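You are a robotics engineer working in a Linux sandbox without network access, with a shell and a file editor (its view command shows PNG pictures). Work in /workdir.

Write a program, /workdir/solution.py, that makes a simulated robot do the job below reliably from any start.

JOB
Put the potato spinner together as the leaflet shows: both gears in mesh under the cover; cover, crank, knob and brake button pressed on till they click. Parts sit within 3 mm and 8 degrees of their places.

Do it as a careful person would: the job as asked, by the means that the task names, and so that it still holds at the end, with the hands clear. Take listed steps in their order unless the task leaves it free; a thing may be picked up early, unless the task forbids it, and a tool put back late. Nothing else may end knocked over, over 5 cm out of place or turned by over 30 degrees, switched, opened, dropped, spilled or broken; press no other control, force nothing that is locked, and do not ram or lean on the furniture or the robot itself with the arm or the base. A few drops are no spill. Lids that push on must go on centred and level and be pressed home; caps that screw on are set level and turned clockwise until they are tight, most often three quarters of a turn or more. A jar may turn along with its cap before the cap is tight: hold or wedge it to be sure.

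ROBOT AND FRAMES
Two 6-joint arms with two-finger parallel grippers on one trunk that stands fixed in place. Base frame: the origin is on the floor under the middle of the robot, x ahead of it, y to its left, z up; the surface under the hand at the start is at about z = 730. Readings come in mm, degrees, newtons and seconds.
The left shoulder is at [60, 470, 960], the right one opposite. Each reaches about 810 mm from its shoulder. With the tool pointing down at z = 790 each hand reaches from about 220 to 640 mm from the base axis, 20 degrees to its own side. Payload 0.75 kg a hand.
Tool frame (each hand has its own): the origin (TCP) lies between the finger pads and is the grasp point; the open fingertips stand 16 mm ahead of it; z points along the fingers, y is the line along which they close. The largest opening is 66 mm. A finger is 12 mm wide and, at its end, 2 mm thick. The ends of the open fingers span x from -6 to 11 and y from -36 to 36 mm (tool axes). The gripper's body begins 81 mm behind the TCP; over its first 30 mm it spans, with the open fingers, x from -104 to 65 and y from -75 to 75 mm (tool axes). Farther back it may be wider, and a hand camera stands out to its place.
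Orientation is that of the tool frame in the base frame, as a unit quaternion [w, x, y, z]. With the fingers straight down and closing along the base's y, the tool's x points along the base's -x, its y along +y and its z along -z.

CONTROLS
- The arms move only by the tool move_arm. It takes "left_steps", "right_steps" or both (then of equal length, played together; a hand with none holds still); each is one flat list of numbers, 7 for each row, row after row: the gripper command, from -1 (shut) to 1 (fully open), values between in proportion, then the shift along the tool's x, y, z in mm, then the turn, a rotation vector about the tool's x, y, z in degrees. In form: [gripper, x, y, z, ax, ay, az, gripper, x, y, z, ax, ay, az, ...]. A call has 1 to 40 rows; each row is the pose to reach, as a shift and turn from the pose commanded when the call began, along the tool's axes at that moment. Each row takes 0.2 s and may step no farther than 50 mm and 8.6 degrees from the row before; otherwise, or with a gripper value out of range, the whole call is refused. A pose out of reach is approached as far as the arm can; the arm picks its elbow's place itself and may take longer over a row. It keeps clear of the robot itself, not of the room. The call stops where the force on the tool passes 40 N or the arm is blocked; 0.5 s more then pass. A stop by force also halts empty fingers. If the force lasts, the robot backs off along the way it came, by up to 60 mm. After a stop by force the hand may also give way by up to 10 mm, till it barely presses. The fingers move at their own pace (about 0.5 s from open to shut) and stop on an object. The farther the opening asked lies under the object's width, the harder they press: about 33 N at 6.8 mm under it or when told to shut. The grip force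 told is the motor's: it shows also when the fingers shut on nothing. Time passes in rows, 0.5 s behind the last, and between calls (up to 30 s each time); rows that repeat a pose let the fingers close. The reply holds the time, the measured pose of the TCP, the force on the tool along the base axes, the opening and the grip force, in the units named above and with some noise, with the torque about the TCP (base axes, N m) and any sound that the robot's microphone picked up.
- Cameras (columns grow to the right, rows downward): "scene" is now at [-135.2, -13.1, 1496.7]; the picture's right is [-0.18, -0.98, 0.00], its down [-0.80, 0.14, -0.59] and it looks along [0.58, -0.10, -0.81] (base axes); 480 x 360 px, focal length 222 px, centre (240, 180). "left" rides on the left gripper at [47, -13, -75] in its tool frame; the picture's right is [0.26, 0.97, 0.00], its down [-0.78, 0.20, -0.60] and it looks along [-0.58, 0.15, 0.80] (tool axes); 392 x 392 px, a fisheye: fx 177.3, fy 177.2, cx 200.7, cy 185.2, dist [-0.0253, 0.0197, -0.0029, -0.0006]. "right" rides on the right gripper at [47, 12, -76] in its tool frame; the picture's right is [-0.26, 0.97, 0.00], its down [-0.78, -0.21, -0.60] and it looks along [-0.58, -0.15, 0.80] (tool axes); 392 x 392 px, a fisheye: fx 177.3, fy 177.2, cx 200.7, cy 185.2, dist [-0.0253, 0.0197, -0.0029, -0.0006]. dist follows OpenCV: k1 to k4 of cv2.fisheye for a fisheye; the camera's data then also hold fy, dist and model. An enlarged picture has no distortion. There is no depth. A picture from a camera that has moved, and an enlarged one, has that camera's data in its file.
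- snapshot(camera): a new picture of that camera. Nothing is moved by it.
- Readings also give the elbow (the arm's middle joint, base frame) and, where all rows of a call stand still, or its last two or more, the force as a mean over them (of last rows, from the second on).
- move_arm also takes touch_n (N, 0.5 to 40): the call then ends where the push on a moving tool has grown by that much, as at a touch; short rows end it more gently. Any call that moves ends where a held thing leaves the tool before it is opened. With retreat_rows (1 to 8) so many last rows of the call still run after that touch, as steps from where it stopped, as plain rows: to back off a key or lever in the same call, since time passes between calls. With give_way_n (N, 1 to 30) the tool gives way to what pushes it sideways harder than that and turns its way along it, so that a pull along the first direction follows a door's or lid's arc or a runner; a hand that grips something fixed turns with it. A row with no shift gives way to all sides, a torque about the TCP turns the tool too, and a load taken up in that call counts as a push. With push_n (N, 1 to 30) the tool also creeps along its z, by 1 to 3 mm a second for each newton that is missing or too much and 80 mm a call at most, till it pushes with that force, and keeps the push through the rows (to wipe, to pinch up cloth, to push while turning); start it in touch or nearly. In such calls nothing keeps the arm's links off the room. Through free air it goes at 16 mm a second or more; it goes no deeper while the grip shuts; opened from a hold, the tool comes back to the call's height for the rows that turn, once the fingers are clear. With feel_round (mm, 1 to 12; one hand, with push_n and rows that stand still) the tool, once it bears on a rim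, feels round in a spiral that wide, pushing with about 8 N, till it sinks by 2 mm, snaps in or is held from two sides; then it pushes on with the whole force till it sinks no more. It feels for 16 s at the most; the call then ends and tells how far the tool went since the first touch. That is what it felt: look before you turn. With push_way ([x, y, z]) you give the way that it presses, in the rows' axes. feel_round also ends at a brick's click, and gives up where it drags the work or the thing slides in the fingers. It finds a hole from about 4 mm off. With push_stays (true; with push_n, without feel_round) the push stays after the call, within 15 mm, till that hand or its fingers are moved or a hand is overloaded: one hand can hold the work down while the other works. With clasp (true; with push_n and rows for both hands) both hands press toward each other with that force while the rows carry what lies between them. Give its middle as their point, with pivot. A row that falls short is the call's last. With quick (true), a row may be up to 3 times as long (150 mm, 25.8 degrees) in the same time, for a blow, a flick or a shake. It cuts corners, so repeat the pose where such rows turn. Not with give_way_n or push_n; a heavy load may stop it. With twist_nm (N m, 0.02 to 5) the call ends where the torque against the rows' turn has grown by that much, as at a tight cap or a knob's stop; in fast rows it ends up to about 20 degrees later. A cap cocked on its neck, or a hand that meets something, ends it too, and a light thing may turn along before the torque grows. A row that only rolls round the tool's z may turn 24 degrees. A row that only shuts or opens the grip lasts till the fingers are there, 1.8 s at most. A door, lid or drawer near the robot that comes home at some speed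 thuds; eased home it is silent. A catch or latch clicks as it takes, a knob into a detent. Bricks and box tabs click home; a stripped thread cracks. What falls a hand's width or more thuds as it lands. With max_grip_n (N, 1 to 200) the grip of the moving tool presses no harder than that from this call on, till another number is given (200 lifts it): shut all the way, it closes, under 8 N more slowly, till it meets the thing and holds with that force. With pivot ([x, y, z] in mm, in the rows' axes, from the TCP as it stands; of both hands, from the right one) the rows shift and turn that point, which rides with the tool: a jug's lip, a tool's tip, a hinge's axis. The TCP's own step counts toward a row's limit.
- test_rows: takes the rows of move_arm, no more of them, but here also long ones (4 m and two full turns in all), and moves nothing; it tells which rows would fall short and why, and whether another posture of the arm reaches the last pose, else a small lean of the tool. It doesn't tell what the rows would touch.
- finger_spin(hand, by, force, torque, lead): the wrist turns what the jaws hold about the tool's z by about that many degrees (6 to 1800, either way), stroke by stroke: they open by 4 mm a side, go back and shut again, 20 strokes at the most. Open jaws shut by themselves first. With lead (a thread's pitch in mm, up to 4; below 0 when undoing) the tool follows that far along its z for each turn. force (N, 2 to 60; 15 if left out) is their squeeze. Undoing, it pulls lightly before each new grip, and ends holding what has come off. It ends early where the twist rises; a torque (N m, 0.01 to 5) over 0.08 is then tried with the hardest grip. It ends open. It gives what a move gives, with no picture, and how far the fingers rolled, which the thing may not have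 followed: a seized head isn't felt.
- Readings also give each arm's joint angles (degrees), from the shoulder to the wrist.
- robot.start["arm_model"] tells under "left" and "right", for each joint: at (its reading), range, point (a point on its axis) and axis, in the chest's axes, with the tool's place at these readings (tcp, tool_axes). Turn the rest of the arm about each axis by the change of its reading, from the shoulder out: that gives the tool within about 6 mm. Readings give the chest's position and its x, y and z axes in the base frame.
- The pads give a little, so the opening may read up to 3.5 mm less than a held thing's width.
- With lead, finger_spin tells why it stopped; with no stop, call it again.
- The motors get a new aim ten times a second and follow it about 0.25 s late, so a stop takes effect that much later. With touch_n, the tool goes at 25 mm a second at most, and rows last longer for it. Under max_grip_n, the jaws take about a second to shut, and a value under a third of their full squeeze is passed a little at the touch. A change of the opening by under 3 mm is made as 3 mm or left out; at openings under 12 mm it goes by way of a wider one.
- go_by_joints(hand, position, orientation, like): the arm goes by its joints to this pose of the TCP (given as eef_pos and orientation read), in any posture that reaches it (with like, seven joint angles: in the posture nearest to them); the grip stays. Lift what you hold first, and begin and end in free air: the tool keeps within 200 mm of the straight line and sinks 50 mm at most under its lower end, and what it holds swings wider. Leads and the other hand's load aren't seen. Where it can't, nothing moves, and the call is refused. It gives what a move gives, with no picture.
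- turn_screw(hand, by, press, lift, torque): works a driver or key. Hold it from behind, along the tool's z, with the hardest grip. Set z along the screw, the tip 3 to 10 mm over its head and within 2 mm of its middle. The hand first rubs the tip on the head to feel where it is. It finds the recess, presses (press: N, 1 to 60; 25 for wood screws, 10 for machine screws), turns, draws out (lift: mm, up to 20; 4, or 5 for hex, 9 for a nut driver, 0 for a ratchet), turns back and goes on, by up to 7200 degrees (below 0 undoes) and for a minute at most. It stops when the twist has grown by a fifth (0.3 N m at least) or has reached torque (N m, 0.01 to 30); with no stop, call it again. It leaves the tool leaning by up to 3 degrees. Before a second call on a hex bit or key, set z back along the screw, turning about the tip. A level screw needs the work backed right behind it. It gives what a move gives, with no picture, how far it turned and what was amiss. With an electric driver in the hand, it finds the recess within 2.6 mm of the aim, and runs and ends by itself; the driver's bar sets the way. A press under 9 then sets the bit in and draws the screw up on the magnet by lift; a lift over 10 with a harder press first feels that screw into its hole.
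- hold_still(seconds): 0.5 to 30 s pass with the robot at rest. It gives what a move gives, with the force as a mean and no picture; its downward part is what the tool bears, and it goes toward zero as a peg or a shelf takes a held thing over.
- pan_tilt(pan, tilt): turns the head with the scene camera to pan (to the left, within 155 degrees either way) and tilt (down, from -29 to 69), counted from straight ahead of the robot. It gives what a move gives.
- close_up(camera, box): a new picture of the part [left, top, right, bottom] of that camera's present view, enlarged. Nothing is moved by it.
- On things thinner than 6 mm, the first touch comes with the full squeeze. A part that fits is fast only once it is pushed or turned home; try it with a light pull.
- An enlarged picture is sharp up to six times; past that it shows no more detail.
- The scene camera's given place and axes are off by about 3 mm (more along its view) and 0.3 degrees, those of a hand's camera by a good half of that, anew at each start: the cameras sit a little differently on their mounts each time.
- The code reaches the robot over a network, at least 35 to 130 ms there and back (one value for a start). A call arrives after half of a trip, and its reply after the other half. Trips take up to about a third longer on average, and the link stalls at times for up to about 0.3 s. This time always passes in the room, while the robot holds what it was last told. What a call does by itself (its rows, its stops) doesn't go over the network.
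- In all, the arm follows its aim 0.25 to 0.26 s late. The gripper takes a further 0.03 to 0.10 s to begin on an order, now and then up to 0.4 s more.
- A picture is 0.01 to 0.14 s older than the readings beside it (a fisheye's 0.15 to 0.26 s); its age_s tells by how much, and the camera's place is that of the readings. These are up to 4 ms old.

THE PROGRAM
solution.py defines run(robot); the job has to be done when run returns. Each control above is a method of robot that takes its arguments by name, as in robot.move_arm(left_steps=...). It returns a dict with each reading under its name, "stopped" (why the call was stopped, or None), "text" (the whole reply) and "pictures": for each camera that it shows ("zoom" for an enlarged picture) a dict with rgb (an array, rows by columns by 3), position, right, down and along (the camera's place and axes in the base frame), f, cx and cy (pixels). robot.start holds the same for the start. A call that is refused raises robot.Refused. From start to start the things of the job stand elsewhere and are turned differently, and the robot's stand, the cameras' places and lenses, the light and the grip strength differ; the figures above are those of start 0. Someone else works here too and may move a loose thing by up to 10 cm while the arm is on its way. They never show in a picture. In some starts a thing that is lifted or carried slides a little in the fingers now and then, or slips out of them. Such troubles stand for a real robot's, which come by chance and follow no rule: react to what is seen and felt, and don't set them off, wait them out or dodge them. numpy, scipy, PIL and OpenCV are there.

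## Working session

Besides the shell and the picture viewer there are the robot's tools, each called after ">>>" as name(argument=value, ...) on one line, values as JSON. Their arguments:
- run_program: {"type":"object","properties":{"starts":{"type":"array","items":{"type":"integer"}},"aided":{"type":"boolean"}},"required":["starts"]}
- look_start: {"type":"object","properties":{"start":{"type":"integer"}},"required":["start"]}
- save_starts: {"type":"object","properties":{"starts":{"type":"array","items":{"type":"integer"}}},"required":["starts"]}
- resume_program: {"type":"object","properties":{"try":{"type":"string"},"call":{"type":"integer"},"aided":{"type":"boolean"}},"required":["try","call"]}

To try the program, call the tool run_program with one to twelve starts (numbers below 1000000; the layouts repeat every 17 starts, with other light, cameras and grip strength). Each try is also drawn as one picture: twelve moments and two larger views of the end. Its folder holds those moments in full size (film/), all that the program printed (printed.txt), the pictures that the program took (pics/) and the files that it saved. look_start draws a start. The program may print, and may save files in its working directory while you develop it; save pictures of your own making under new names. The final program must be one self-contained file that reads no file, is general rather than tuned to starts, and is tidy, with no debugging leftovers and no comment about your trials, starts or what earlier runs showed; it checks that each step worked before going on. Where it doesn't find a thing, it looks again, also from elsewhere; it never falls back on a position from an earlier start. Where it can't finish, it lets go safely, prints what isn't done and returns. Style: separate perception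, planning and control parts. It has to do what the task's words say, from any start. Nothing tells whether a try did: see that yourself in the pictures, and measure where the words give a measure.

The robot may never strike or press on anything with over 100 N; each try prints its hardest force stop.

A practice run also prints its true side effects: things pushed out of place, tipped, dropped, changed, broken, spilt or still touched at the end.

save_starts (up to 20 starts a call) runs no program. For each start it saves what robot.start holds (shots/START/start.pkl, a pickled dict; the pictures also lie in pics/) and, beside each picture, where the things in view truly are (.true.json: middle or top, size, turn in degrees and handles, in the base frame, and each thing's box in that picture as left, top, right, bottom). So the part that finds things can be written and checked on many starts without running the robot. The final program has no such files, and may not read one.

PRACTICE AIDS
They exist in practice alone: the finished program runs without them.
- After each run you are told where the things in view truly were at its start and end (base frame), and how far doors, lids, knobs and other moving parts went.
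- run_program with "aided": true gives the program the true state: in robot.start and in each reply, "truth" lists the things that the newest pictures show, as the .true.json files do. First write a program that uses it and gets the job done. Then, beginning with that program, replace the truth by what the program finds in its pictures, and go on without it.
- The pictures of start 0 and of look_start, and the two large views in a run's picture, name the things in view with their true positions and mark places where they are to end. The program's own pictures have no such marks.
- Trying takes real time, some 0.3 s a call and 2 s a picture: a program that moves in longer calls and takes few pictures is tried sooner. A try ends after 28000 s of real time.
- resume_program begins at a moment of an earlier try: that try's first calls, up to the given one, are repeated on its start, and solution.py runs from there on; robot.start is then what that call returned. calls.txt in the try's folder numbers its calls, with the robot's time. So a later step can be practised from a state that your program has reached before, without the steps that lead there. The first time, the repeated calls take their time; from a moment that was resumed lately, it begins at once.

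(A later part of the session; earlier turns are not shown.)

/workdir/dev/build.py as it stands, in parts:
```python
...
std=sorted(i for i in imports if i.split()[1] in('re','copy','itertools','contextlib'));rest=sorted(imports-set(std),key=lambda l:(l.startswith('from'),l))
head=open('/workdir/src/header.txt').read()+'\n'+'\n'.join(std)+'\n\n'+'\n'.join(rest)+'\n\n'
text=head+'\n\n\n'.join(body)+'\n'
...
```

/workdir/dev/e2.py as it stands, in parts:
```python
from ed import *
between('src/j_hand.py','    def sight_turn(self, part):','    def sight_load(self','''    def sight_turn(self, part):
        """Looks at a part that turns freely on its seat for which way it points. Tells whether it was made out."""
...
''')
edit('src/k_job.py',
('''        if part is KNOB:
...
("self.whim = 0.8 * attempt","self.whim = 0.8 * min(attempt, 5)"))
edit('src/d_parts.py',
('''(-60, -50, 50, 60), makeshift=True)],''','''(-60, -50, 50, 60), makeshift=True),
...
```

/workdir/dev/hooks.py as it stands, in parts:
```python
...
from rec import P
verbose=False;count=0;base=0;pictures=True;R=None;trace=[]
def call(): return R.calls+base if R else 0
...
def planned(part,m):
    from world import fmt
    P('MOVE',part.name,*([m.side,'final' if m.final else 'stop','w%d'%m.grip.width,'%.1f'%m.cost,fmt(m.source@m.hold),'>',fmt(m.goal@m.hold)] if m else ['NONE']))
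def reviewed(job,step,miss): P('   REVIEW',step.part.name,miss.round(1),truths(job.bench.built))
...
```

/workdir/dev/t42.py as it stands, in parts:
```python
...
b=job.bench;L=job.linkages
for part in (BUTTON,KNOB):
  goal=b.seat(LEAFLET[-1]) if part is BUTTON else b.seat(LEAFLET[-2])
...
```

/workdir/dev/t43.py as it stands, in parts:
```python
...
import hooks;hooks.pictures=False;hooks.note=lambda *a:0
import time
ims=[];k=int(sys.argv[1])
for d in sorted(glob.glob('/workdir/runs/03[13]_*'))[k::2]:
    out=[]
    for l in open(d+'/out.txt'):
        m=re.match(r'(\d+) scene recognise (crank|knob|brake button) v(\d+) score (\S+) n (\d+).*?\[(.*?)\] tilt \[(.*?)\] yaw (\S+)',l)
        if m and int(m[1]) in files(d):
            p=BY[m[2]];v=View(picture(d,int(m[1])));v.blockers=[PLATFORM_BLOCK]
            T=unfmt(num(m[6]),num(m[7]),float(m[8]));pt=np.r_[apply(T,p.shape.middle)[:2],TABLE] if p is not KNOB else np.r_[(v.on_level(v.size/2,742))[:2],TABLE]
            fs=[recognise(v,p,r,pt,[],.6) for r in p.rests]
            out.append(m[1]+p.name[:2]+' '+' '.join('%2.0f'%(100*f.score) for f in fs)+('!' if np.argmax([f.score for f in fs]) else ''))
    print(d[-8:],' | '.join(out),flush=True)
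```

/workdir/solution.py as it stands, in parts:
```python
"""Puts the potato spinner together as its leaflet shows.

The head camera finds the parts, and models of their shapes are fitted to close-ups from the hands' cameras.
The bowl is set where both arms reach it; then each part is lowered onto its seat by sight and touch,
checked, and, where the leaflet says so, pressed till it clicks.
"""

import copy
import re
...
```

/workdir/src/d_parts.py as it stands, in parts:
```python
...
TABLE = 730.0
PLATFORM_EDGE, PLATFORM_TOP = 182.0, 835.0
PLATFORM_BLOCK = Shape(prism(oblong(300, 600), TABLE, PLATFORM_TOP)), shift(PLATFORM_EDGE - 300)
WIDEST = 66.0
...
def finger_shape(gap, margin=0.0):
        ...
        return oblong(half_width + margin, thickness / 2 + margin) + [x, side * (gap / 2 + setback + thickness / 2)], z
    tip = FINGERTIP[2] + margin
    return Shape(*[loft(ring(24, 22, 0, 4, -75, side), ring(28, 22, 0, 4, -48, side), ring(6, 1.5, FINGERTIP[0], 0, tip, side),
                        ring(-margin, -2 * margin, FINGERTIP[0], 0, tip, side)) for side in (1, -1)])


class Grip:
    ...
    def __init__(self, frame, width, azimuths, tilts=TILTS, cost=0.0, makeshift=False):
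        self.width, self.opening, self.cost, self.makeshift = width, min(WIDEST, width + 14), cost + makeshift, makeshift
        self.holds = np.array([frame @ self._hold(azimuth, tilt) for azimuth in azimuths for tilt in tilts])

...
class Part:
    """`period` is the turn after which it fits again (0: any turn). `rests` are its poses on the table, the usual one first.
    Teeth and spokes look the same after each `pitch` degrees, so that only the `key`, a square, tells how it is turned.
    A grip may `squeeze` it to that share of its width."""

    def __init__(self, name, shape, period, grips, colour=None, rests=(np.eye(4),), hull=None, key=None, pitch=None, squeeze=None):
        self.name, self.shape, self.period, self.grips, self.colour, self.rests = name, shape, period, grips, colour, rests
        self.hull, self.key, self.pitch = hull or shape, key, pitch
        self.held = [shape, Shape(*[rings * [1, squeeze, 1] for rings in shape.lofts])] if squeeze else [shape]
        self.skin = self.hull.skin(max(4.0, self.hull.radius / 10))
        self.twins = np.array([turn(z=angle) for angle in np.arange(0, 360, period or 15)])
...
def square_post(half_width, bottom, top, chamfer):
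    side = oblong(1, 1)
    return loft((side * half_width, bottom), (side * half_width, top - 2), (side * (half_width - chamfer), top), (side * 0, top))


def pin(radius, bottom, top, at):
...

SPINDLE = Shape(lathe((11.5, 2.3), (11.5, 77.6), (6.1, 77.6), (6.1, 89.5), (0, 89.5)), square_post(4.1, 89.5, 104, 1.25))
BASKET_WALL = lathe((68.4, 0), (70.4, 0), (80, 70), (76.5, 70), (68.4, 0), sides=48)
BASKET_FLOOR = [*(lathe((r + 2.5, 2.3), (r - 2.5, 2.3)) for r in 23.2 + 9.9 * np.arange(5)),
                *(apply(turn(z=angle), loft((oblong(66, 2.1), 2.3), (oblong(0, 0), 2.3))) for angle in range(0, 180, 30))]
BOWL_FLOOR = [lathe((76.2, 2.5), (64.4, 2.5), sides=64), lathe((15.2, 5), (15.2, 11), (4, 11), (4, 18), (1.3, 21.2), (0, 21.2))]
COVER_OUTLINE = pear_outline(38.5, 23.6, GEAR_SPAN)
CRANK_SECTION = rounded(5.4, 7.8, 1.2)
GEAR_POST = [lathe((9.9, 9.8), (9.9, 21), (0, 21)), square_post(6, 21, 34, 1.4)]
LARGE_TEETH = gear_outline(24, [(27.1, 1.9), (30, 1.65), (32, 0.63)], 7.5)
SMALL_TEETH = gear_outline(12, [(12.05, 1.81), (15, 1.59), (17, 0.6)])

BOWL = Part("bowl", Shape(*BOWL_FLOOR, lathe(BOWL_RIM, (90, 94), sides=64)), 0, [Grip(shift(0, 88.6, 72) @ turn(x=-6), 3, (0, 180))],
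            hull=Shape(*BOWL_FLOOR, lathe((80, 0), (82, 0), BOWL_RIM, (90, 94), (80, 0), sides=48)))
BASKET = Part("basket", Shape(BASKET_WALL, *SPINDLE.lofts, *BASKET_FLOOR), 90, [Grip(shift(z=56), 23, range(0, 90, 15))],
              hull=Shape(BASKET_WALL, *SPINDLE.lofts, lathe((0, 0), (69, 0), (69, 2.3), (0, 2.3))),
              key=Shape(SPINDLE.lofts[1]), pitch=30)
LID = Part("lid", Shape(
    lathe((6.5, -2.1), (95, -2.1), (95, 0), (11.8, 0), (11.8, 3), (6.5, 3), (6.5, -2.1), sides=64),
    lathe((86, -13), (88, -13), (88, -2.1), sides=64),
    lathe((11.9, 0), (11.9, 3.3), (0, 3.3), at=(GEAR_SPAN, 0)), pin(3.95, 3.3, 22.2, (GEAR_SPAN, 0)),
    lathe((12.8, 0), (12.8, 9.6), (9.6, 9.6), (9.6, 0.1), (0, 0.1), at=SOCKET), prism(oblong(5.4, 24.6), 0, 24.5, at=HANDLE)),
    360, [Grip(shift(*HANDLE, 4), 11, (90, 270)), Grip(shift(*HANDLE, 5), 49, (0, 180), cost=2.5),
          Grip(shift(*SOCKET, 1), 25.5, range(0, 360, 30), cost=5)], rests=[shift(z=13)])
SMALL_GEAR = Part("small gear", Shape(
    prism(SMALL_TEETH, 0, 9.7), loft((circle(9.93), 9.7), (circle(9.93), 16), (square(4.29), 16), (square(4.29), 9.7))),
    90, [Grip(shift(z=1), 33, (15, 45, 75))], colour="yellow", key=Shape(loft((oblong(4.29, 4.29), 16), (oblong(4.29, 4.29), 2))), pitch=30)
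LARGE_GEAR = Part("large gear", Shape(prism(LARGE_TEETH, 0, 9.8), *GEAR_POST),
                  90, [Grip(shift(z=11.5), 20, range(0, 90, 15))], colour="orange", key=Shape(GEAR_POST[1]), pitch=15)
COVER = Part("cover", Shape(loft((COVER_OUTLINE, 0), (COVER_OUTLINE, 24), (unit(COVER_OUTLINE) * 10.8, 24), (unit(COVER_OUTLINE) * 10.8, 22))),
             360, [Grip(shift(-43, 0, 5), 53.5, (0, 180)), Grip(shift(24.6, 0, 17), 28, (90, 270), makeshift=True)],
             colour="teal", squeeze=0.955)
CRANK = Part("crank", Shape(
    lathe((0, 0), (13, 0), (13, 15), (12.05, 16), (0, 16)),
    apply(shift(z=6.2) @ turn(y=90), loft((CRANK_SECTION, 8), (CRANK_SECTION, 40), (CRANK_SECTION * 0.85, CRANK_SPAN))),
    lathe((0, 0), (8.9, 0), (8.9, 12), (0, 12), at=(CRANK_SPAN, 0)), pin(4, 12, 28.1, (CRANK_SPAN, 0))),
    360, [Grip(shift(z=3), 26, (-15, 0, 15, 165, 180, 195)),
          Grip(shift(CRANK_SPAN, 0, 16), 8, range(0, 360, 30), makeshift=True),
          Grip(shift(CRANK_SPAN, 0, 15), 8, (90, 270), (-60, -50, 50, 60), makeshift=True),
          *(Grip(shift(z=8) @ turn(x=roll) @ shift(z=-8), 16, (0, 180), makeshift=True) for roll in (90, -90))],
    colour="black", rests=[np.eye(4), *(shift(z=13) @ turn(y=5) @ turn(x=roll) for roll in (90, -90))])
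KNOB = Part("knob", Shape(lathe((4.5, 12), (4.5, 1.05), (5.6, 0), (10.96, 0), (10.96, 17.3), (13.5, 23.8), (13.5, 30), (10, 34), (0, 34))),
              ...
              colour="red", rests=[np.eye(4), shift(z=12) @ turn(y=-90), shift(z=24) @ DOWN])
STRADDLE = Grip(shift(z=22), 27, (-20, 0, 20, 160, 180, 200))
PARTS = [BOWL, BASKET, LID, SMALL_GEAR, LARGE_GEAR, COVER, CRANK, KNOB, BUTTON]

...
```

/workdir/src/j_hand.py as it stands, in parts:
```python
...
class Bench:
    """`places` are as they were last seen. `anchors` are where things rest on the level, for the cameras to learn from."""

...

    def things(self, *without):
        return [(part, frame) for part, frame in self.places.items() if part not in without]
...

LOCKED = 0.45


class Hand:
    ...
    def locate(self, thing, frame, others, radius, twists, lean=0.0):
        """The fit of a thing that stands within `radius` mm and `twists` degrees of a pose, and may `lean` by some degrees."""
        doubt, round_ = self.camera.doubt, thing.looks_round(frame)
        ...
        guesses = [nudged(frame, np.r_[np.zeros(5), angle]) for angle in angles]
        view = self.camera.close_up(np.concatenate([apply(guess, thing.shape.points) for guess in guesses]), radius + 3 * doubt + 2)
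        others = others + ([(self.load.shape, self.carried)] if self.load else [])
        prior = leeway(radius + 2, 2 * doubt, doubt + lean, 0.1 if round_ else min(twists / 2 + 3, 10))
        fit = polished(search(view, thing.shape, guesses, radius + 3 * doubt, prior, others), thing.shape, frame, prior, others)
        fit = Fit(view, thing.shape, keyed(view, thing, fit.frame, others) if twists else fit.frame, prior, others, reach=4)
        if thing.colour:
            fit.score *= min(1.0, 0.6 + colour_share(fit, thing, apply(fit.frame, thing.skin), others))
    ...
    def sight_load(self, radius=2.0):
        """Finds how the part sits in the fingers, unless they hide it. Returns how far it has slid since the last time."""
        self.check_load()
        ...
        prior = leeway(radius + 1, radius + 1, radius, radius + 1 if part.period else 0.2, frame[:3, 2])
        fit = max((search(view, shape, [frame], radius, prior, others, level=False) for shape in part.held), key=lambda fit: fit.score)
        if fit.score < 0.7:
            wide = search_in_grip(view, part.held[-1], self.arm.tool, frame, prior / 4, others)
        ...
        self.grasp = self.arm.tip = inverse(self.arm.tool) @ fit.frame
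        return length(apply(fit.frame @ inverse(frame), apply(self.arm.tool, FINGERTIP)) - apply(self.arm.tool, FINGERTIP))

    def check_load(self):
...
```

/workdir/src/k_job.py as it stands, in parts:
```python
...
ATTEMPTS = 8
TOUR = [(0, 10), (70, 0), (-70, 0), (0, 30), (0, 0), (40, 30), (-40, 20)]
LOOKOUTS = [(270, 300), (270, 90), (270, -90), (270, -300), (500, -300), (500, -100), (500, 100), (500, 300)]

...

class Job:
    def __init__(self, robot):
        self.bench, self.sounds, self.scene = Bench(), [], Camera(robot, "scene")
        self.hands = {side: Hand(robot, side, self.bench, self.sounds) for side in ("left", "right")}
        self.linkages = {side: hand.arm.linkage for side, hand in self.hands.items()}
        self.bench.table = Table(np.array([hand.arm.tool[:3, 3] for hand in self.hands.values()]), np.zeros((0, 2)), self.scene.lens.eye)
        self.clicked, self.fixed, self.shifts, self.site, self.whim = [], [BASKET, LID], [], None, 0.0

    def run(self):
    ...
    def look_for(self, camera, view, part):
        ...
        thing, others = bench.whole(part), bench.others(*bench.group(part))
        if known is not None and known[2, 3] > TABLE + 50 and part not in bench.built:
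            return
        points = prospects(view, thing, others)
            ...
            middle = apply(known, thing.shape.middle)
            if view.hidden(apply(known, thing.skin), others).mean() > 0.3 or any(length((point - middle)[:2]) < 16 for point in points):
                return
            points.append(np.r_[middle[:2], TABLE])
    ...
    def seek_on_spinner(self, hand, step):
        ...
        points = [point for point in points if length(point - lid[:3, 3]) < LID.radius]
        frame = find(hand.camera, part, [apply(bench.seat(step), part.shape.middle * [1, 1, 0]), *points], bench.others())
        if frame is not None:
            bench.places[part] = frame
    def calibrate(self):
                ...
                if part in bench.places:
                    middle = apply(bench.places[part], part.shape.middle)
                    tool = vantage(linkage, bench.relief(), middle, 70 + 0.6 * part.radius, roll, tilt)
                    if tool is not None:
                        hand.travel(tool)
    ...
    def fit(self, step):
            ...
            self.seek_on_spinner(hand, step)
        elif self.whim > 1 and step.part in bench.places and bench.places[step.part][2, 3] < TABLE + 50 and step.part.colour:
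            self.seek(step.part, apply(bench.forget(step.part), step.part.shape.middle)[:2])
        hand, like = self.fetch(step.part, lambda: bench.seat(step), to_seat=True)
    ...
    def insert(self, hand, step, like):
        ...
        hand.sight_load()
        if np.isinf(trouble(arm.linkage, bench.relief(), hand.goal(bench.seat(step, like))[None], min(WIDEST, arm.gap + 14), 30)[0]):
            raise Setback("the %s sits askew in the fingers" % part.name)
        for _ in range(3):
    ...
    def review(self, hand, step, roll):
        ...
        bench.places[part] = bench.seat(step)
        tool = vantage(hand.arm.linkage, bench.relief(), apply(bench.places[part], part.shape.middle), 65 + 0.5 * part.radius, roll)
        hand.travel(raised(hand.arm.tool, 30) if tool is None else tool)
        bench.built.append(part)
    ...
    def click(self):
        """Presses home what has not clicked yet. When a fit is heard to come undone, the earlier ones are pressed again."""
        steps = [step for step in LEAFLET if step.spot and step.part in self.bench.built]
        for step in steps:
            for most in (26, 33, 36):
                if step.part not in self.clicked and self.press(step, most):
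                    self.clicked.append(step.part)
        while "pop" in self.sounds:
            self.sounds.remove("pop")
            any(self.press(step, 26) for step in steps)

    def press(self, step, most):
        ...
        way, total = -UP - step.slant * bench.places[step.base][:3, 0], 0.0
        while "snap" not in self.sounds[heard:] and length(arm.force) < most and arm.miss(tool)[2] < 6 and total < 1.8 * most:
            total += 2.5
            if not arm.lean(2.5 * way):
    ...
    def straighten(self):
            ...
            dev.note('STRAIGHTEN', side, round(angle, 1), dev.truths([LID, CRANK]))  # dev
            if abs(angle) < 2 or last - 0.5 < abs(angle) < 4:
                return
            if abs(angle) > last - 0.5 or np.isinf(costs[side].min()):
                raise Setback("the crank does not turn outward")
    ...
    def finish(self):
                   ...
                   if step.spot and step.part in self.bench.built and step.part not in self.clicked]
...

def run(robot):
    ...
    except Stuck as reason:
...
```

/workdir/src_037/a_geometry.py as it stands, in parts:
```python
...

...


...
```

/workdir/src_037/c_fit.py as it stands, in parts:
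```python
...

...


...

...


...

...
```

```bash
cd /workdir; rm -rf src_041; cp -r src src_041; cp solution.py /tmp/before.py; cd dev; cat > e50.py <<'E'
from ed import *
edit('src/c_fit.py',
("""        profile = sum(self.view.sample(self.view.tones, line + side * self.along[:, None]) for side in (-1.2, 0, 1.2)) / 3
""","""        profile = sum(self.view.sample(self.view.tones, line + side * self.along[:, None])
                      for side in (-1.2, 0, 1.2)) / 3
"""),
("""        self.strength = peaks ** 3 / (peaks ** 3 + FAINT_EDGE ** 3) * np.sqrt(peaks / (peaks.max(1, keepdims=True) + 1e-6))
""","""        sure = peaks ** 3 / (peaks ** 3 + FAINT_EDGE ** 3)
        self.strength = sure * np.sqrt(peaks / (peaks.max(1, keepdims=True) + 1e-6))
"""),
("""    return np.round(np.arctan2(contour.normals[:, 1], contour.normals[:, 0]) / np.pi * len(maps)).astype(int) % len(maps)
""","""    angles = np.arctan2(contour.normals[:, 1], contour.normals[:, 0])
    return np.round(angles / np.pi * len(maps)).astype(int) % len(maps)
"""),
("PIXEL_CENTRE = 0.5\n\n\n",""),("FAINT_EDGE = 4.0\n\n\n",""),
("""====


def tones_of""","""====

PIXEL_CENTRE = 0.5
FAINT_EDGE = 4.0  # a step in tone that is as likely grain as an edge


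def tones_of"""))
edit('src/d_parts.py',
("""    tip = FINGERTIP[2] + margin
    return Shape(*[loft(ring(24, 22, 0, 4, -75, side), ring(28, 22, 0, 4, -48, side), ring(6, 1.5, FINGERTIP[0], 0, tip, side),
                        ring(-margin, -2 * margin, FINGERTIP[0], 0, tip, side)) for side in (1, -1)])
""","""    tip = FINGERTIP[2] + margin
    return Shape(*[loft(ring(24, 22, 0, 4, -75, side), ring(28, 22, 0, 4, -48, side),
                        ring(6, 1.5, FINGERTIP[0], 0, tip, side), ring(-margin, -2 * margin, FINGERTIP[0], 0, tip, side))
                   for side in (1, -1)])
""".replace("ring(6, 1.5, FINGERTIP[0], 0, tip, side), ring(-margin, -2 * margin, FINGERTIP[0], 0, tip, side))","ring(6, 1.5, middle, 0, tip, side), ring(-margin, -2 * margin, middle, 0, tip, side))").replace("tip = FINGERTIP[2] + margin","middle, tip = FINGERTIP[0], FINGERTIP[2] + margin")),
("""        self.width, self.opening, self.cost, self.makeshift = width, min(WIDEST, width + 14), cost + makeshift, makeshift
""","""        self.width, self.opening = width, min(WIDEST, width + 14)
        self.cost, self.makeshift = cost + makeshift, makeshift
"""),
('''    """`period` is the turn after which it fits again (0: any turn). `rests` are its poses on the table, the usual one first.
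    Teeth and spokes look the same after each `pitch` degrees, so that only the `key`, a square, tells how it is turned.
    A grip may `squeeze` it to that share of its width."""

    def __init__(self, name, shape, period, grips, colour=None, rests=(np.eye(4),), hull=None, key=None, pitch=None, squeeze=None):
        self.name, self.shape, self.period, self.grips, self.colour, self.rests = name, shape, period, grips, colour, rests
        self.hull, self.key, self.pitch = hull or shape, key, pitch
''','''    """`period` is the turn after which it fits again (0: any turn). `rests` are its poses on the table, the usual one
    first. Teeth and spokes look the same after each `pitch` degrees, so that only the `key`, a square, tells how it
    is turned. A grip may `squeeze` it to that share of its width."""

    def __init__(self, name, shape, period, grips, colour=None, rests=(np.eye(4),), hull=None, key=None, pitch=None,
                 squeeze=None):
        self.name, self.shape, self.period, self.grips, self.colour = name, shape, period, grips, colour
        self.rests, self.hull, self.key, self.pitch = rests, hull or shape, key, pitch
'''),
("""    return loft((side * half_width, bottom), (side * half_width, top - 2), (side * (half_width - chamfer), top), (side * 0, top))
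""","""    return loft((side * half_width, bottom), (side * half_width, top - 2), (side * (half_width - chamfer), top),
                (side * 0, top))
"""))
between('src/d_parts.py','SPINDLE = Shape','STRADDLE =','''SPINDLE = Shape(lathe((11.5, 2.3), (11.5, 77.6), (6.1, 77.6), (6.1, 89.5), (0, 89.5)),
                square_post(4.1, 89.5, 104, 1.25))
BASKET_WALL = lathe((68.4, 0), (70.4, 0), (80, 70), (76.5, 70), (68.4, 0), sides=48)
BASKET_FLOOR = [*(lathe((r + 2.5, 2.3), (r - 2.5, 2.3)) for r in 23.2 + 9.9 * np.arange(5)),
                *(apply(turn(z=angle), loft((oblong(66, 2.1), 2.3), (oblong(0, 0), 2.3)))
                  for angle in range(0, 180, 30))]
BOWL_FLOOR = [lathe((76.2, 2.5), (64.4, 2.5), sides=64),
              lathe((15.2, 5), (15.2, 11), (4, 11), (4, 18), (1.3, 21.2), (0, 21.2))]
COVER_OUTLINE = pear_outline(38.5, 23.6, GEAR_SPAN)
CRANK_SECTION = rounded(5.4, 7.8, 1.2)
GEAR_POST = [lathe((9.9, 9.8), (9.9, 21), (0, 21)), square_post(6, 21, 34, 1.4)]
LARGE_TEETH = gear_outline(24, [(27.1, 1.9), (30, 1.65), (32, 0.63)], 7.5)
SMALL_TEETH = gear_outline(12, [(12.05, 1.81), (15, 1.59), (17, 0.6)])

BOWL = Part(
    "bowl", Shape(*BOWL_FLOOR, lathe(BOWL_RIM, (90, 94), sides=64)), period=0,
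    grips=[Grip(shift(0, 88.6, 72) @ turn(x=-6), 3, (0, 180))],
    hull=Shape(*BOWL_FLOOR, lathe((80, 0), (82, 0), BOWL_RIM, (90, 94), (80, 0), sides=48)))
BASKET = Part(
    "basket", Shape(BASKET_WALL, *SPINDLE.lofts, *BASKET_FLOOR), period=90,
    grips=[Grip(shift(z=56), 23, range(0, 90, 15))],
    hull=Shape(BASKET_WALL, *SPINDLE.lofts, lathe((0, 0), (69, 0), (69, 2.3), (0, 2.3))),
    key=Shape(SPINDLE.lofts[1]), pitch=30)
LID = Part(
    "lid", Shape(lathe((6.5, -2.1), (95, -2.1), (95, 0), (11.8, 0), (11.8, 3), (6.5, 3), (6.5, -2.1), sides=64),
                 lathe((86, -13), (88, -13), (88, -2.1), sides=64),
                 lathe((11.9, 0), (11.9, 3.3), (0, 3.3), at=(GEAR_SPAN, 0)), pin(3.95, 3.3, 22.2, (GEAR_SPAN, 0)),
                 lathe((12.8, 0), (12.8, 9.6), (9.6, 9.6), (9.6, 0.1), (0, 0.1), at=SOCKET),
                 prism(oblong(5.4, 24.6), 0, 24.5, at=HANDLE)), period=360,
    grips=[Grip(shift(*HANDLE, 4), 11, (90, 270)), Grip(shift(*HANDLE, 5), 49, (0, 180), cost=2.5),
           Grip(shift(*SOCKET, 1), 25.5, range(0, 360, 30), cost=5)],
    rests=[shift(z=13)])
SMALL_GEAR = Part(
    "small gear", Shape(prism(SMALL_TEETH, 0, 9.7),
                        loft((circle(9.93), 9.7), (circle(9.93), 16), (square(4.29), 16), (square(4.29), 9.7))),
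    period=90, grips=[Grip(shift(z=1), 33, (15, 45, 75))],
    colour="yellow", key=Shape(loft((oblong(4.29, 4.29), 16), (oblong(4.29, 4.29), 2))), pitch=30)
LARGE_GEAR = Part(
    "large gear", Shape(prism(LARGE_TEETH, 0, 9.8), *GEAR_POST), period=90,
    grips=[Grip(shift(z=11.5), 20, range(0, 90, 15))],
    colour="orange", key=Shape(GEAR_POST[1]), pitch=15)
COVER = Part(
    "cover", Shape(loft((COVER_OUTLINE, 0), (COVER_OUTLINE, 24),
                        (unit(COVER_OUTLINE) * 10.8, 24), (unit(COVER_OUTLINE) * 10.8, 22))), period=360,
    grips=[Grip(shift(-43, 0, 5), 53.5, (0, 180)), Grip(shift(24.6, 0, 17), 28, (90, 270), makeshift=True)],
    colour="teal", squeeze=0.955)
CRANK = Part(
    "crank", Shape(lathe((0, 0), (13, 0), (13, 15), (12.05, 16), (0, 16)),
                   apply(shift(z=6.2) @ turn(y=90),
                         loft((CRANK_SECTION, 8), (CRANK_SECTION, 40), (CRANK_SECTION * 0.85, CRANK_SPAN))),
                   lathe((0, 0), (8.9, 0), (8.9, 12), (0, 12), at=(CRANK_SPAN, 0)), pin(4, 12, 28.1, (CRANK_SPAN, 0))),
    period=360,
    grips=[Grip(shift(z=3), 26, (-15, 0, 15, 165, 180, 195)),
           Grip(shift(CRANK_SPAN, 0, 16), 8, range(0, 360, 30), makeshift=True),
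           Grip(shift(CRANK_SPAN, 0, 15), 8, (90, 270), (-60, -50, 50, 60), makeshift=True),
           *(Grip(shift(z=8) @ turn(x=roll) @ shift(z=-8), 16, (0, 180), makeshift=True) for roll in (90, -90))],
    colour="black", rests=[np.eye(4), *(shift(z=13) @ turn(y=5) @ turn(x=roll) for roll in (90, -90))])
KNOB = Part(
    "knob", Shape(lathe((4.5, 12), (4.5, 1.05), (5.6, 0), (10.96, 0), (10.96, 17.3), (13.5, 23.8), (13.5, 30),
                        (10, 34), (0, 34))), period=0,
    grips=[Grip(shift(z=19.5), 27, (0,), WIDE_TILTS), Grip(shift(z=15.5), 27, (0,), UPENDING, makeshift=True),
           Grip(shift(z=17) @ turn(y=84) @ shift(z=-6), 34, (90, 270), makeshift=True)],
    colour="teal", rests=[shift(z=12.7) @ turn(y=-84) @ shift(z=-17), np.eye(4), shift(z=34) @ DOWN])
BUTTON = Part(
    "brake button", Shape(lathe((0, 0), (9, 0), (9, 11), (12, 11), (12, 22), (9, 24), (0, 24))), period=0,
    grips=[Grip(shift(z=11), 24, (0,), WIDE_TILTS), Grip(shift(z=6), 24, (0,), UPENDING, makeshift=True)],
    colour="red", rests=[np.eye(4), shift(z=12) @ turn(y=-90), shift(z=24) @ DOWN])
''')
edit('src/d_parts.py',("STRADDLE = Grip(shift(z=22), 27, (-20, 0, 20, 160, 180, 200))\n","STRADDLE = Grip(shift(z=22), 27, (-20, 0, 20, 160, 180, 200))  # round the knob, across the crank\n"),
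("PLATFORM_EDGE, PLATFORM_TOP = 182.0, 835.0\n","PLATFORM_EDGE, PLATFORM_TOP = 182.0, 835.0  # the robot's own stand\n"))
edit('src/e_linkage.py',
("""        self.upper, self.fore, self.hand = length(elbow - shoulder), length(wrist - elbow), length(model["tcp"] - wrist)
""","""        self.upper, self.fore = length(elbow - shoulder), length(wrist - elbow)
        self.hand = length(model["tcp"] - wrist)
"""),
("""        lean = np.arctan2(np.hypot(x, y), z) - np.arctan2(self.fore * np.sin(bend), self.upper + self.fore * np.cos(bend))
""","""        lean = np.arctan2(np.hypot(x, y), z)
        lean = lean - np.arctan2(self.fore * np.sin(bend), self.upper + self.fore * np.cos(bend))
"""))
edit('src/f_space.py',
("""        self.area = cv2.morphologyEx(cv2.morphologyEx(self.area, cv2.MORPH_CLOSE, np.ones((3, 3))), cv2.MORPH_OPEN, disc(36)) | hull
""","""        self.area = cv2.morphologyEx(self.area, cv2.MORPH_CLOSE, np.ones((3, 3)))
        self.area = cv2.morphologyEx(self.area, cv2.MORPH_OPEN, disc(36)) | hull
"""),
("""        triangles = np.concatenate([np.zeros((0, 3, 3)), *(apply(frame, part.hull.triangles) for part, frame in things)])
""","""        triangles = np.concatenate([np.zeros((0, 3, 3))] + [apply(frame, part.hull.triangles)
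                                                            for part, frame in things])
"""),
("""        self.table, self.bare, self.near, self.wide = table, heights, cv2.dilate(heights, disc(5)), cv2.dilate(heights, disc(14))
""","""        self.table, self.bare = table, heights
        self.near, self.wide = cv2.dilate(heights, disc(5)), cv2.dilate(heights, disc(14))
"""),
("""    for angle, least, easy, high, most in ((shoulder, -70, -40, 55, 66), (elbow, 36, 60, 150, 170), (pitch, 20, 40, 105, 120),
                                           (forearm, -150, -80, 80, 150), (roll, -166, -140, 140, 166), (waist, -120, -100, 100, 120)):
""","""    for angle, least, easy, high, most in ((waist, -120, -100, 100, 120), (shoulder, -70, -40, 55, 66),
                                           (elbow, 36, 60, 150, 170), (forearm, -150, -80, 80, 150),
                                           (pitch, 20, 40, 105, 120), (roll, -166, -140, 140, 166)):
"""),
("""        steps = np.linspace(0, max(0.0, height - tool[2, 3]), 5)[1:]
        return [linkage.joints(tool)] + [linkage.joints(within_reach(linkage, raised(tool, step))) for step in steps if step > 0]
""","""        steps = np.linspace(0, max(0.0, height - tool[2, 3]), 5)
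        above = [within_reach(linkage, raised(tool, step)) for step in steps if step > 0]
        return [linkage.joints(each) for each in (tool, *above)]
"""),
("CLUTTER = 70.0\n","CLUTTER = 70.0  # how high unknown things beside the kit are taken to stand\n"))
edit('src/g_sight.py',
("""    ranked = sorted(((*slide(coarse, shape, guess, radius * scale * factor + 1, others, 2.5), guess) for guess in guesses),
                    key=lambda entry: -entry[0])
""","""    ranked = sorted(((*slide(coarse, shape, guess, radius * scale * factor + 1, others), guess) for guess in guesses),
                    key=lambda entry: -entry[0])
"""),
('''"""A weak fit may have caught on a shadow or on the wrong edge, so it is begun again from the guess and from poses near it."""''',
 '''"""A weak fit may have caught on a shadow or on the wrong edge, so it is begun again from poses near it."""'''),
("""    return max([fit, *(Fit(fit.view, shape, start, prior, others, reach) for start in starts)], key=lambda fit: fit.score)
""","""    return best_of([fit, *(Fit(fit.view, shape, start, prior, others, reach) for start in starts)])
"""),
("""expected=guess))
    return max(fits, key=lambda fit: fit.score)
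""","""expected=guess))
    return best_of(fits)
"""),
("""reach=max(4.0, 1.5 / factor)))
    return max(fits, key=lambda fit: fit.score)
""","""reach=max(4.0, 1.5 / factor)))
    return best_of(fits)
"""),
("def slid(view","def best_of(fits):\n    return max(fits, key=lambda fit: fit.score)\n\n\ndef slid(view"),
("""        merits[np.linalg.norm(guesses[:, :3, 3] - guess[:3, 3], axis=1) + 30 * np.abs(guesses - guess)[:, :3, :3].max(axis=(1, 2)) < 5] = -1
""","""        apart = np.abs(guesses - guess)[:, :3]
        merits[np.linalg.norm(apart[..., 3], axis=1) + 30 * apart[..., :3].max(axis=(1, 2)) < 5] = -1
"""),
('''"""Also learns, from things that it sees standing on the table, how far its arm's joints and its own mount are off."""''',
 '''"""Also learns, from things that it sees standing on the table, how far its arm's joints and its mount are off."""'''),
('''"""Takes in the fit of a thing that stands within `spread` mm of the pose `anchor`. Returns the world's correction."""''',
 '''"""Takes in the fit of a thing that stands within `spread` mm of the pose `anchor`.
        Returns the correction that this makes to what the camera sees from here."""'''),
("""        self.sightings.append((known[0] if known else len(self.anchors) - 1, self.arm.joints, inverse(before) @ fit.frame, weight))
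""","""        index = known[0] if known else len(self.anchors) - 1
        self.sightings.append((index, self.arm.joints, inverse(before) @ fit.frame, weight))
"""),
("""        miss = np.einsum("nij,nj->ni", weights, np.c_[found[:, :3, 3] - anchors[index, :3, 3] - moves[index] * [1, 1, 0], turned])
""","""        shifted = found[:, :3, 3] - anchors[index, :3, 3] - moves[index] * [1, 1, 0]
        miss = np.einsum("nij,nj->ni", weights, np.c_[shifted, turned])
"""))
edit('src/c_fit.py',("def slide(view, shape, frame, radius, others=(), spacing=4.0):","def slide(view, shape, frame, radius, others):"),
("contour = Contour(view, shape, frame, others, spacing, most=200)","contour = Contour(view, shape, frame, others, 2.5, most=200)"))
edit('src/g_survey.py',
("""    for shape, frame in others:
        merits[np.linalg.norm(GROUND - apply(frame, shape.middle)[:2], axis=2) < shape.radius * (part.colour is None)] = 0
""","""    if not part.colour:
        for shape, frame in others:
            merits[np.linalg.norm(GROUND - apply(frame, shape.middle)[:2], axis=2) < shape.radius] = 0
"""),
('''"""The share of the visible ones of these points that have the part's colour, or else that of bare table (`layer` 1)."""''',
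 '''"""The share of the visible ones of these points that have the part's colour, or that of bare table (layer 1)."""'''),
("""    return fit.view.sample(colour_masks(fit.view, part.colour), pixels[None])[0, :, layer].mean() if len(pixels) else 0.0
""","""    if not len(pixels):
        return 0.0
    return fit.view.sample(colour_masks(fit.view, part.colour), pixels[None])[0, :, layer].mean()
"""),
('''"""The best fit of the part when it rests like this near a point; it scores less where it is hidden or of the wrong colour.
    Off the table, the part may be perched on something and lean."""''',
 '''"""The best fit of the part when it rests like this near a point; it scores less where it is hidden or of the
    wrong colour. Off the table, the part may be perched on something and lean."""'''))
edit('src/h_arm.py',
("""            rows.append(self.linkage.joints(nudged(self.linkage.tool(aim) @ self.tip, step) @ inverse(self.tip)) - aim)
""","""            rows.append(self.linkage.joints(nudged(self.linkage.tool(aim) @ self.tip, step) @ inverse(self.tip)) - aim)
"""),
('''"""Lowers the load to a pose, with which it engages `entry` mm above. Where it catches, it is stirred till it sinks."""''',
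 '''"""Lowers the load to a pose, `entry` mm above which it engages. Where it catches, it is stirred."""'''),
("""WAIST_PLAY = 0.2
GAIN, BAND = 0.5, 0.5
FRICTION = 2200.0
SEATED = 6.0
STIFFNESS = np.array([0.75, 3.5, 3.5, 0.18, 0.65, 0.18])
""","""WAIST_PLAY = 0.2  # degrees by which the aim leads before the waist turns
GAIN, BAND = 0.5, 0.5  # the share of a small miss that one step takes back, and the turn that is let pass
FRICTION = 2200.0  # N mm at the shoulder
SEATED = 6.0  # a part that is less than this above its seat has engaged
STIFFNESS = np.array([0.75, 3.5, 3.5, 0.18, 0.65, 0.18])  # N m for each degree by which a joint trails
"""))
edit('src/i_plan.py',
("""HOVER = 60.0
REGRIP = 2.5
""","""HOVER = 60.0  # the height from which a hand comes straight down
REGRIP = 2.5  # the trouble of setting a part down and taking it anew
"""),
('''"""An arm takes a part at `source` by `hold` and sets it down at `goal`, which is a stop on the way unless `final`."""''',
 '''"""An arm takes a part at `source` by `hold` and sets it down at `goal`, a stop on the way unless `final`."""'''),
("""        self.side, self.source, self.grip, self.hold, self.goal, self.final, self.cost = side, source, grip, hold, goal, final, cost
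""","""        self.side, self.source, self.grip, self.hold, self.goal, self.final = side, source, grip, hold, goal, final
        self.cost = cost  # dev
"""),
('''"""Poses, no less upright than `frame`, in which the part can be set down on free table, spread over the arms' reach."""''',
 '''"""Poses, no less upright than `frame`, in which the part can be set down at some points of free table."""'''),
("""        stops += [shift(*point, TABLE) @ stand for rest in part.rests if rest[2, 2] > frame[2, 2] - 0.5 for stand in part.stands(rest)]
""","""        stops += [shift(*point, TABLE) @ stand for stand in stands]
"""),
("""    stops = []
    while count""","""    stops, stands = [], [stand for rest in part.rests if rest[2, 2] > frame[2, 2] - 0.5 for stand in part.stands(rest)]
    while count"""),
("""    tools = np.array([shift(*point) @ turn(z=azimuth) @ turn(y=-lean) @ DOWN @ shift(-10, 0, -distance) for azimuth, lean in turns])
""","""    tools = np.array([shift(*point) @ turn(z=azimuth) @ turn(y=-lean) @ DOWN @ shift(-10, 0, -distance)
                      for azimuth, lean in turns])
"""))
edit('src/j_hand.py',
('''"""`places` are as they were last seen. `anchors` are where things rest on the level, for the cameras to learn from."""''',
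 '''"""`places` are as last seen. `anchors` are where things rest on the level, for the cameras to learn from."""'''),
('''"""The fit of a thing that stands within `radius` mm and `twists` degrees of a pose, and may `lean` by some degrees."""''',
 '''"""The fit of a thing that stands within `radius` mm and `twists` degrees of a pose, and may `lean` a little."""'''),
("""        view = self.camera.close_up(np.concatenate([apply(guess, thing.shape.points) for guess in guesses]), radius + 3 * doubt + 2)
""","""        points = np.concatenate([apply(guess, thing.shape.points) for guess in guesses])
        view = self.camera.close_up(points, radius + 3 * doubt + 2)
"""),
("""        fit = polished(search(view, thing.shape, guesses, radius + 3 * doubt, prior, others), thing.shape, frame, prior, others)
        fit = Fit(view, thing.shape, keyed(view, thing, fit.frame, others) if twists else fit.frame, prior, others, reach=4)
""","""        fit = search(view, thing.shape, guesses, radius + 3 * doubt, prior, others)
        found = polished(fit, thing.shape, frame, prior, others).frame
        fit = Fit(view, thing.shape, keyed(view, thing, found, others) if twists else found, prior, others, reach=4)
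"""),
('''"""Finds how the part sits in the fingers, unless they hide it. Returns how far it has slid since the last time."""''',
 '''"""Finds how the part sits in the fingers, unless they hide it. Returns how far it has slid in them."""'''),
("""        fit = max((search(view, shape, [frame], radius, prior, others, level=False) for shape in part.held), key=lambda fit: fit.score)
""","""        fit = best_of(search(view, shape, [frame], radius, prior, others, level=False) for shape in part.held)
"""),
("""        return length(apply(fit.frame @ inverse(frame), apply(self.arm.tool, FINGERTIP)) - apply(self.arm.tool, FINGERTIP))
""","""        pinched = apply(self.arm.tool, FINGERTIP)
        return length(apply(fit.frame @ inverse(frame), pinched) - pinched)
"""),
("LOCKED = 0.45\n","LOCKED = 0.45  # the least score of a fit that counts as having found its thing\n"))
edit('src/k_job.py',
("""        self.bench.table = Table(np.array([hand.arm.tool[:3, 3] for hand in self.hands.values()]), np.zeros((0, 2)), self.scene.lens.eye)
""","""        tools = np.array([hand.arm.tool[:3, 3] for hand in self.hands.values()])
        self.bench.table = Table(tools, np.zeros((0, 2)), self.scene.lens.eye)
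"""),
("""            if view.hidden(apply(known, thing.skin), others).mean() > 0.3 or any(length((point - middle)[:2]) < 16 for point in points):
""","""            hidden = view.hidden(apply(known, thing.skin), others).mean() > 0.3
            if hidden or any(length((point - middle)[:2]) < 16 for point in points):
"""),
("""        frame = find(hand.camera, part, [apply(bench.seat(step), part.shape.middle * [1, 1, 0]), *points], bench.others())
""","""        seat = apply(bench.seat(step), part.shape.middle * [1, 1, 0])
        frame = find(hand.camera, part, [seat, *points], bench.others())
"""),
("""        elif self.whim > 1 and step.part in bench.places and bench.places[step.part][2, 3] < TABLE + 50 and step.part.colour:
""","""        elif self.whim > 1 and step.part.colour and step.part in bench.places and not bench.perched(step.part):
"""),
("""        if known is not None and known[2, 3] > TABLE + 50 and part not in bench.built:
""","""        if known is not None and part not in bench.built and bench.perched(part):
"""),
("""        if np.isinf(trouble(arm.linkage, bench.relief(), hand.goal(bench.seat(step, like))[None], min(WIDEST, arm.gap + 14), 30)[0]):
""","""        tool = hand.goal(bench.seat(step, like))
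        if np.isinf(trouble(arm.linkage, bench.relief(), tool[None], min(WIDEST, arm.gap + 14), 30)[0]):
"""),
("""        tool = vantage(hand.arm.linkage, bench.relief(), apply(bench.places[part], part.shape.middle), 65 + 0.5 * part.radius, roll)
""","""        middle = apply(bench.places[part], part.shape.middle)
        tool = vantage(hand.arm.linkage, bench.relief(), middle, 65 + 0.5 * part.radius, roll)
"""),
('''"""Presses home what has not clicked yet. When a fit is heard to come undone, the earlier ones are pressed again."""''',
 '''"""Presses home what has not clicked yet, and again what is heard to come undone."""'''),
("""            any(self.press(step, 26) for step in steps)
""","""            for step in steps:
                if self.press(step, 26):
                    break
"""),
("""        while "snap" not in self.sounds[heard:] and length(arm.force) < most and arm.miss(tool)[2] < 6 and total < 1.8 * most:
""","""        while "snap" not in self.sounds[heard:]:
            if length(arm.force) >= most or arm.miss(tool)[2] >= 6 or total >= 1.8 * most:
                break
"""))
edit('src/j_hand.py',("    def things(self, *without):","""    def perched(self, part):
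        return self.places[part][2, 3] > TABLE + 50

    def things(self, *without):"""))
E
python e50.py && cd .. && python dev/build.py && awk 'length>120{print FNR": "$0}' solution.py
```

```text
(no output)
```

```bash
cd /workdir/dev; cat > e51.py <<'E'
from ed import *
edit('src/i_plan.py',
("""    def __init__(self, side, source, grip, hold, goal, final, cost):""","""    def __init__(self, side, source, grip, hold, goal, final):"""),
("        self.cost = cost  # dev\n",""),
("from f_space import *\n","from f_space import *\nimport hooks as dev  # dev\n"),
("""bool(later) or end == 0, total.min())""","""bool(later) or end == 0)"""),
("""    if np.isinf(total.min()):
""","""    dev.cost = total.min()  # dev
    if np.isinf(total.min()):
"""),
("""    stops = free_stops(linkages, later or relief, part, frame) if np.min(taking + ending) > REGRIP + whim else []
""","""    direct = np.min(taking + ending) <= REGRIP + whim
    stops = [] if direct else free_stops(linkages, later or relief, part, frame, 9 + int(8 * whim))
"""),
("part, frame, count=9):","part, frame, count):"),
("""`whim` adds chance to the choice.
    With `later`, the relief that is to come, the part is only set aside for now, where it will be easy to take.\"\"\"""",
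"""`whim` widens the choice and adds chance.
    With `later`, the relief that is to come, the part is only set aside for now, where it will be easy to take.\"\"\""""))
edit('dev/hooks.py',("'%.1f'%m.cost","'%.1f'%cost"),("verbose=False;","verbose=False;cost=0;"))
edit('src/k_job.py',
("""        self.clicked, self.fixed, self.shifts, self.site, self.whim = [], [BASKET, LID], [], None, 0.0
""","""        self.site, self.fixed, self.shifts = None, [BASKET, LID], []
        self.clicked, self.straight, self.whim = [], False, 0.0
"""),
("""            if abs(angle) < 2 or last - 0.5 < abs(angle) < 4:
                return
""","""            self.straight = abs(angle) < 2 or last - 0.5 < abs(angle) < 4
            if self.straight:
                return
"""),
("""        print("Not done: %s.""","""        if not undone and not self.straight:
            undone.append("the crank was not seen to point straight outward")
        print("Not done: %s."""),
("""        print("Giving up: %s." % reason)
    job.finish()""","""        print("Giving up: %s." % reason)
    finally:
        job.finish()"""),
("""class Job:
""",'''class Job:
    """The spinner is built at `site`. The `fixed` parts are left where they are to make room for it, and `shifts` lists
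    those that were moved. `whim` grows with each setback, so that a step is not tried twice in the same way."""

'''),
("""TOUR = [(0, 10), (70, 0), (-70, 0), (0, 30), (0, 0), (40, 30), (-40, 20)]
""","""TOUR = [(0, 10), (70, 0), (-70, 0), (0, 30), (0, 0), (40, 30), (-40, 20)]  # roll and tilt of a hand as it calibrates
"""))
open('/workdir/src/header.txt','w').write('''"""Puts the potato spinner together as its leaflet shows.

The head camera finds the parts, and models of their shapes are fitted to close-ups from the hands' cameras.
The bowl is set where both arms reach it; then each part is lowered onto its seat by sight and touch,
checked, and, where the leaflet says so, pressed till it clicks. At last the crank is turned to point outward.
After any setback the hands are freed, the table is looked over anew and the step is begun again.
"""
''')
E
python e51.py; python - <<'E'
s=open('t42.py').read();s=s[:s.index("for part in (BUTTON,KNOB)")]
s+='''
import time
for part in (BUTTON,KNOB):
  goal=b.seat(LEAFLET[-1]) if part is BUTTON else b.seat(LEAFLET[-2])
  for xy in ((347,286),(300,-250),(480,200)):
    for whim in (0.8,1.6,2.4):
        fr=shift(*xy,TABLE)@part.rests[2]
        rel=b.relief(part);s='';t=time.time()
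        for k in range(6):
            m=next_move(L,part,fr,goal,rel,whim)
            if m is None:s+='NONE';break
            s+='%s %.1f z%.1f->z%.1f, '%(m.side,hooks.cost,m.source[2,2],m.goal[2,2]);fr=m.goal
            if m.final:break
        print(part.name,xy,whim,s,'%.0fs'%(time.time()-t))
'''
open('t42.py','w').write(s)
E
python t42.py
```

```text
brake button (347, 286) 0.8 left 16.8 z-1.0->z0.0, left 6.8 z0.0->z1.0,  3s
brake button (347, 286) 1.6 left 17.7 z-1.0->z0.0, left 7.3 z0.0->z1.0,  4s
brake button (347, 286) 2.4 left 16.7 z-1.0->z0.0, left 8.1 z0.0->z1.0,  6s
brake button (300, -250) 0.8 right 15.5 z-1.0->z0.0, right 5.6 z0.0->z1.0,  3s
brake button (300, -250) 1.6 right 15.5 z-1.0->z0.0, right 5.6 z0.0->z1.0,  5s
brake button (300, -250) 2.4 right 15.6 z-1.0->z0.0, right 6.9 z0.0->z1.0,  6s
brake button (480, 200) 0.8 left 16.5 z-1.0->z0.0, left 6.4 z0.0->z1.0,  3s
brake button (480, 200) 1.6 left 16.5 z-1.0->z0.0, left 7.3 z0.0->z1.0,  5s
brake button (480, 200) 2.4 left 17.4 z-1.0->z0.0, left 7.1 z0.0->z1.0,  6s
knob (347, 286) 0.8 left 17.5 z-1.0->z0.1, left 4.7 z0.1->z1.0,  12s
knob (347, 286) 1.6 left 17.7 z-1.0->z0.1, left 5.5 z0.1->z1.0,  17s
knob (347, 286) 2.4 left 18.2 z-1.0->z0.1, left 5.5 z0.1->z1.0,  19s
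knob (300, -250) 0.8 right 18.0 z-1.0->z0.1, right 5.8 z0.1->z1.0,  11s
knob (300, -250) 1.6 right 19.0 z-1.0->z0.1, right 6.1 z0.1->z1.0,  18s
knob (300, -250) 2.4 right 19.7 z-1.0->z0.1, right 6.4 z0.1->z1.0,  20s
knob (480, 200) 0.8 left 17.1 z-1.0->z0.1, left 4.8 z0.1->z1.0,  13s
knob (480, 200) 1.6 left 17.4 z-1.0->z0.1, left 5.4 z0.1->z1.0,  18s
knob (480, 200) 2.4 left 19.0 z-1.0->z0.1, left 4.9 z0.1->z1.0,  9s
```

```bash
cd /workdir; python dev/build.py; cat > dev/lint.py <<'E'
import ast,builtins,sys,collections
src=open('/workdir/solution.py').read();t=ast.parse(src)
g={};exec(compile(src,'s','exec'),g)
import symtable
def walk(s):
    for y in s.get_symbols():
        if y.is_global() and y.is_referenced() and y.get_name() not in g and not hasattr(builtins,y.get_name()):print('undefined',y.get_name(),s.get_name())
        if s.get_type()=='function' and y.is_local() and not y.is_referenced() and y.get_name()not in('_','self') and not y.get_name().startswith('.') and not any(y.get_name() in c.get_identifiers() for c in s.get_children()):print('unused',y.get_name(),s.get_name())
    for c in s.get_children():walk(c)
walk(symtable.symtable(src,'s','exec'))
import re
names=collections.Counter(re.findall(r'\w+',src))
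for n in ast.walk(t):
    if isinstance(n,(ast.FunctionDef,ast.ClassDef)) and names[n.name]<2:print('never called',n.name)
for k in g:
    if k.isupper() and names[k]<2:print('never used',k)
st=collections.Counter(n.attr for n in ast.walk(t) if isinstance(n,ast.Attribute) and isinstance(n.ctx,ast.Store));ld={n.attr for n in ast.walk(t) if isinstance(n,ast.Attribute) and isinstance(n.ctx,ast.Load)}
print('attrs never read',[a for a in st if a not in ld]);print('long',[i+1 for i,l in enumerate(src.split('\n')) if len(l)>120],'dev' in names,len(src.split('\n')))
E
python dev/lint.py; grep -n "dev\b\|truth\|open(" solution.py
```

```text
unused at loft
unused sides lathe
unused ring finger_shape
unused middle finger_shape
unused tip finger_shape
unused frame __init__
unused tilts __init__
unused centred stands
unused base gradient
unused reach __init__
unused tip search_in_grip
unused slides search_in_grip
unused leans recognise
unused relief hold_costs
unused twins hold_costs
unused linkage hold_costs
unused point poke
unused frame free_stops
unused point vantage
unused distance vantage
unused site easiest_heading
undefined self top
unused change refine
unused without things
unused into joined
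unused change sight_turn
unused relief press
unused change straighten
never called heading
attrs never read []
long [] False 2015
```

```bash
cd /workdir/dev; python - <<'E'
from ed import *
edit('src/a_geometry.py',('''def heading(vector):
    return float(np.degrees(np.arctan2(vector[1], vector[0])))


''',''))
open('/workdir/src/a_geometry.py','a').write('''heading = lambda vector: float(np.degrees(np.arctan2(vector[1], vector[0])))  # dev
''')
E
cd ..; python dev/build.py; python dev/lint.py | grep -v ^unused; tail -3 src/a_geometry.py; cp solution.py dev/final_042.py
```

```text
undefined self top
attrs never read []
long [] False 2011
def levelled(frame):
    return pose(frame[:3, 3], tipped(frame[:3, 2], UP) @ frame[:3, :3])
heading = lambda vector: float(np.degrees(np.arctan2(vector[1], vector[0])))  # dev
```

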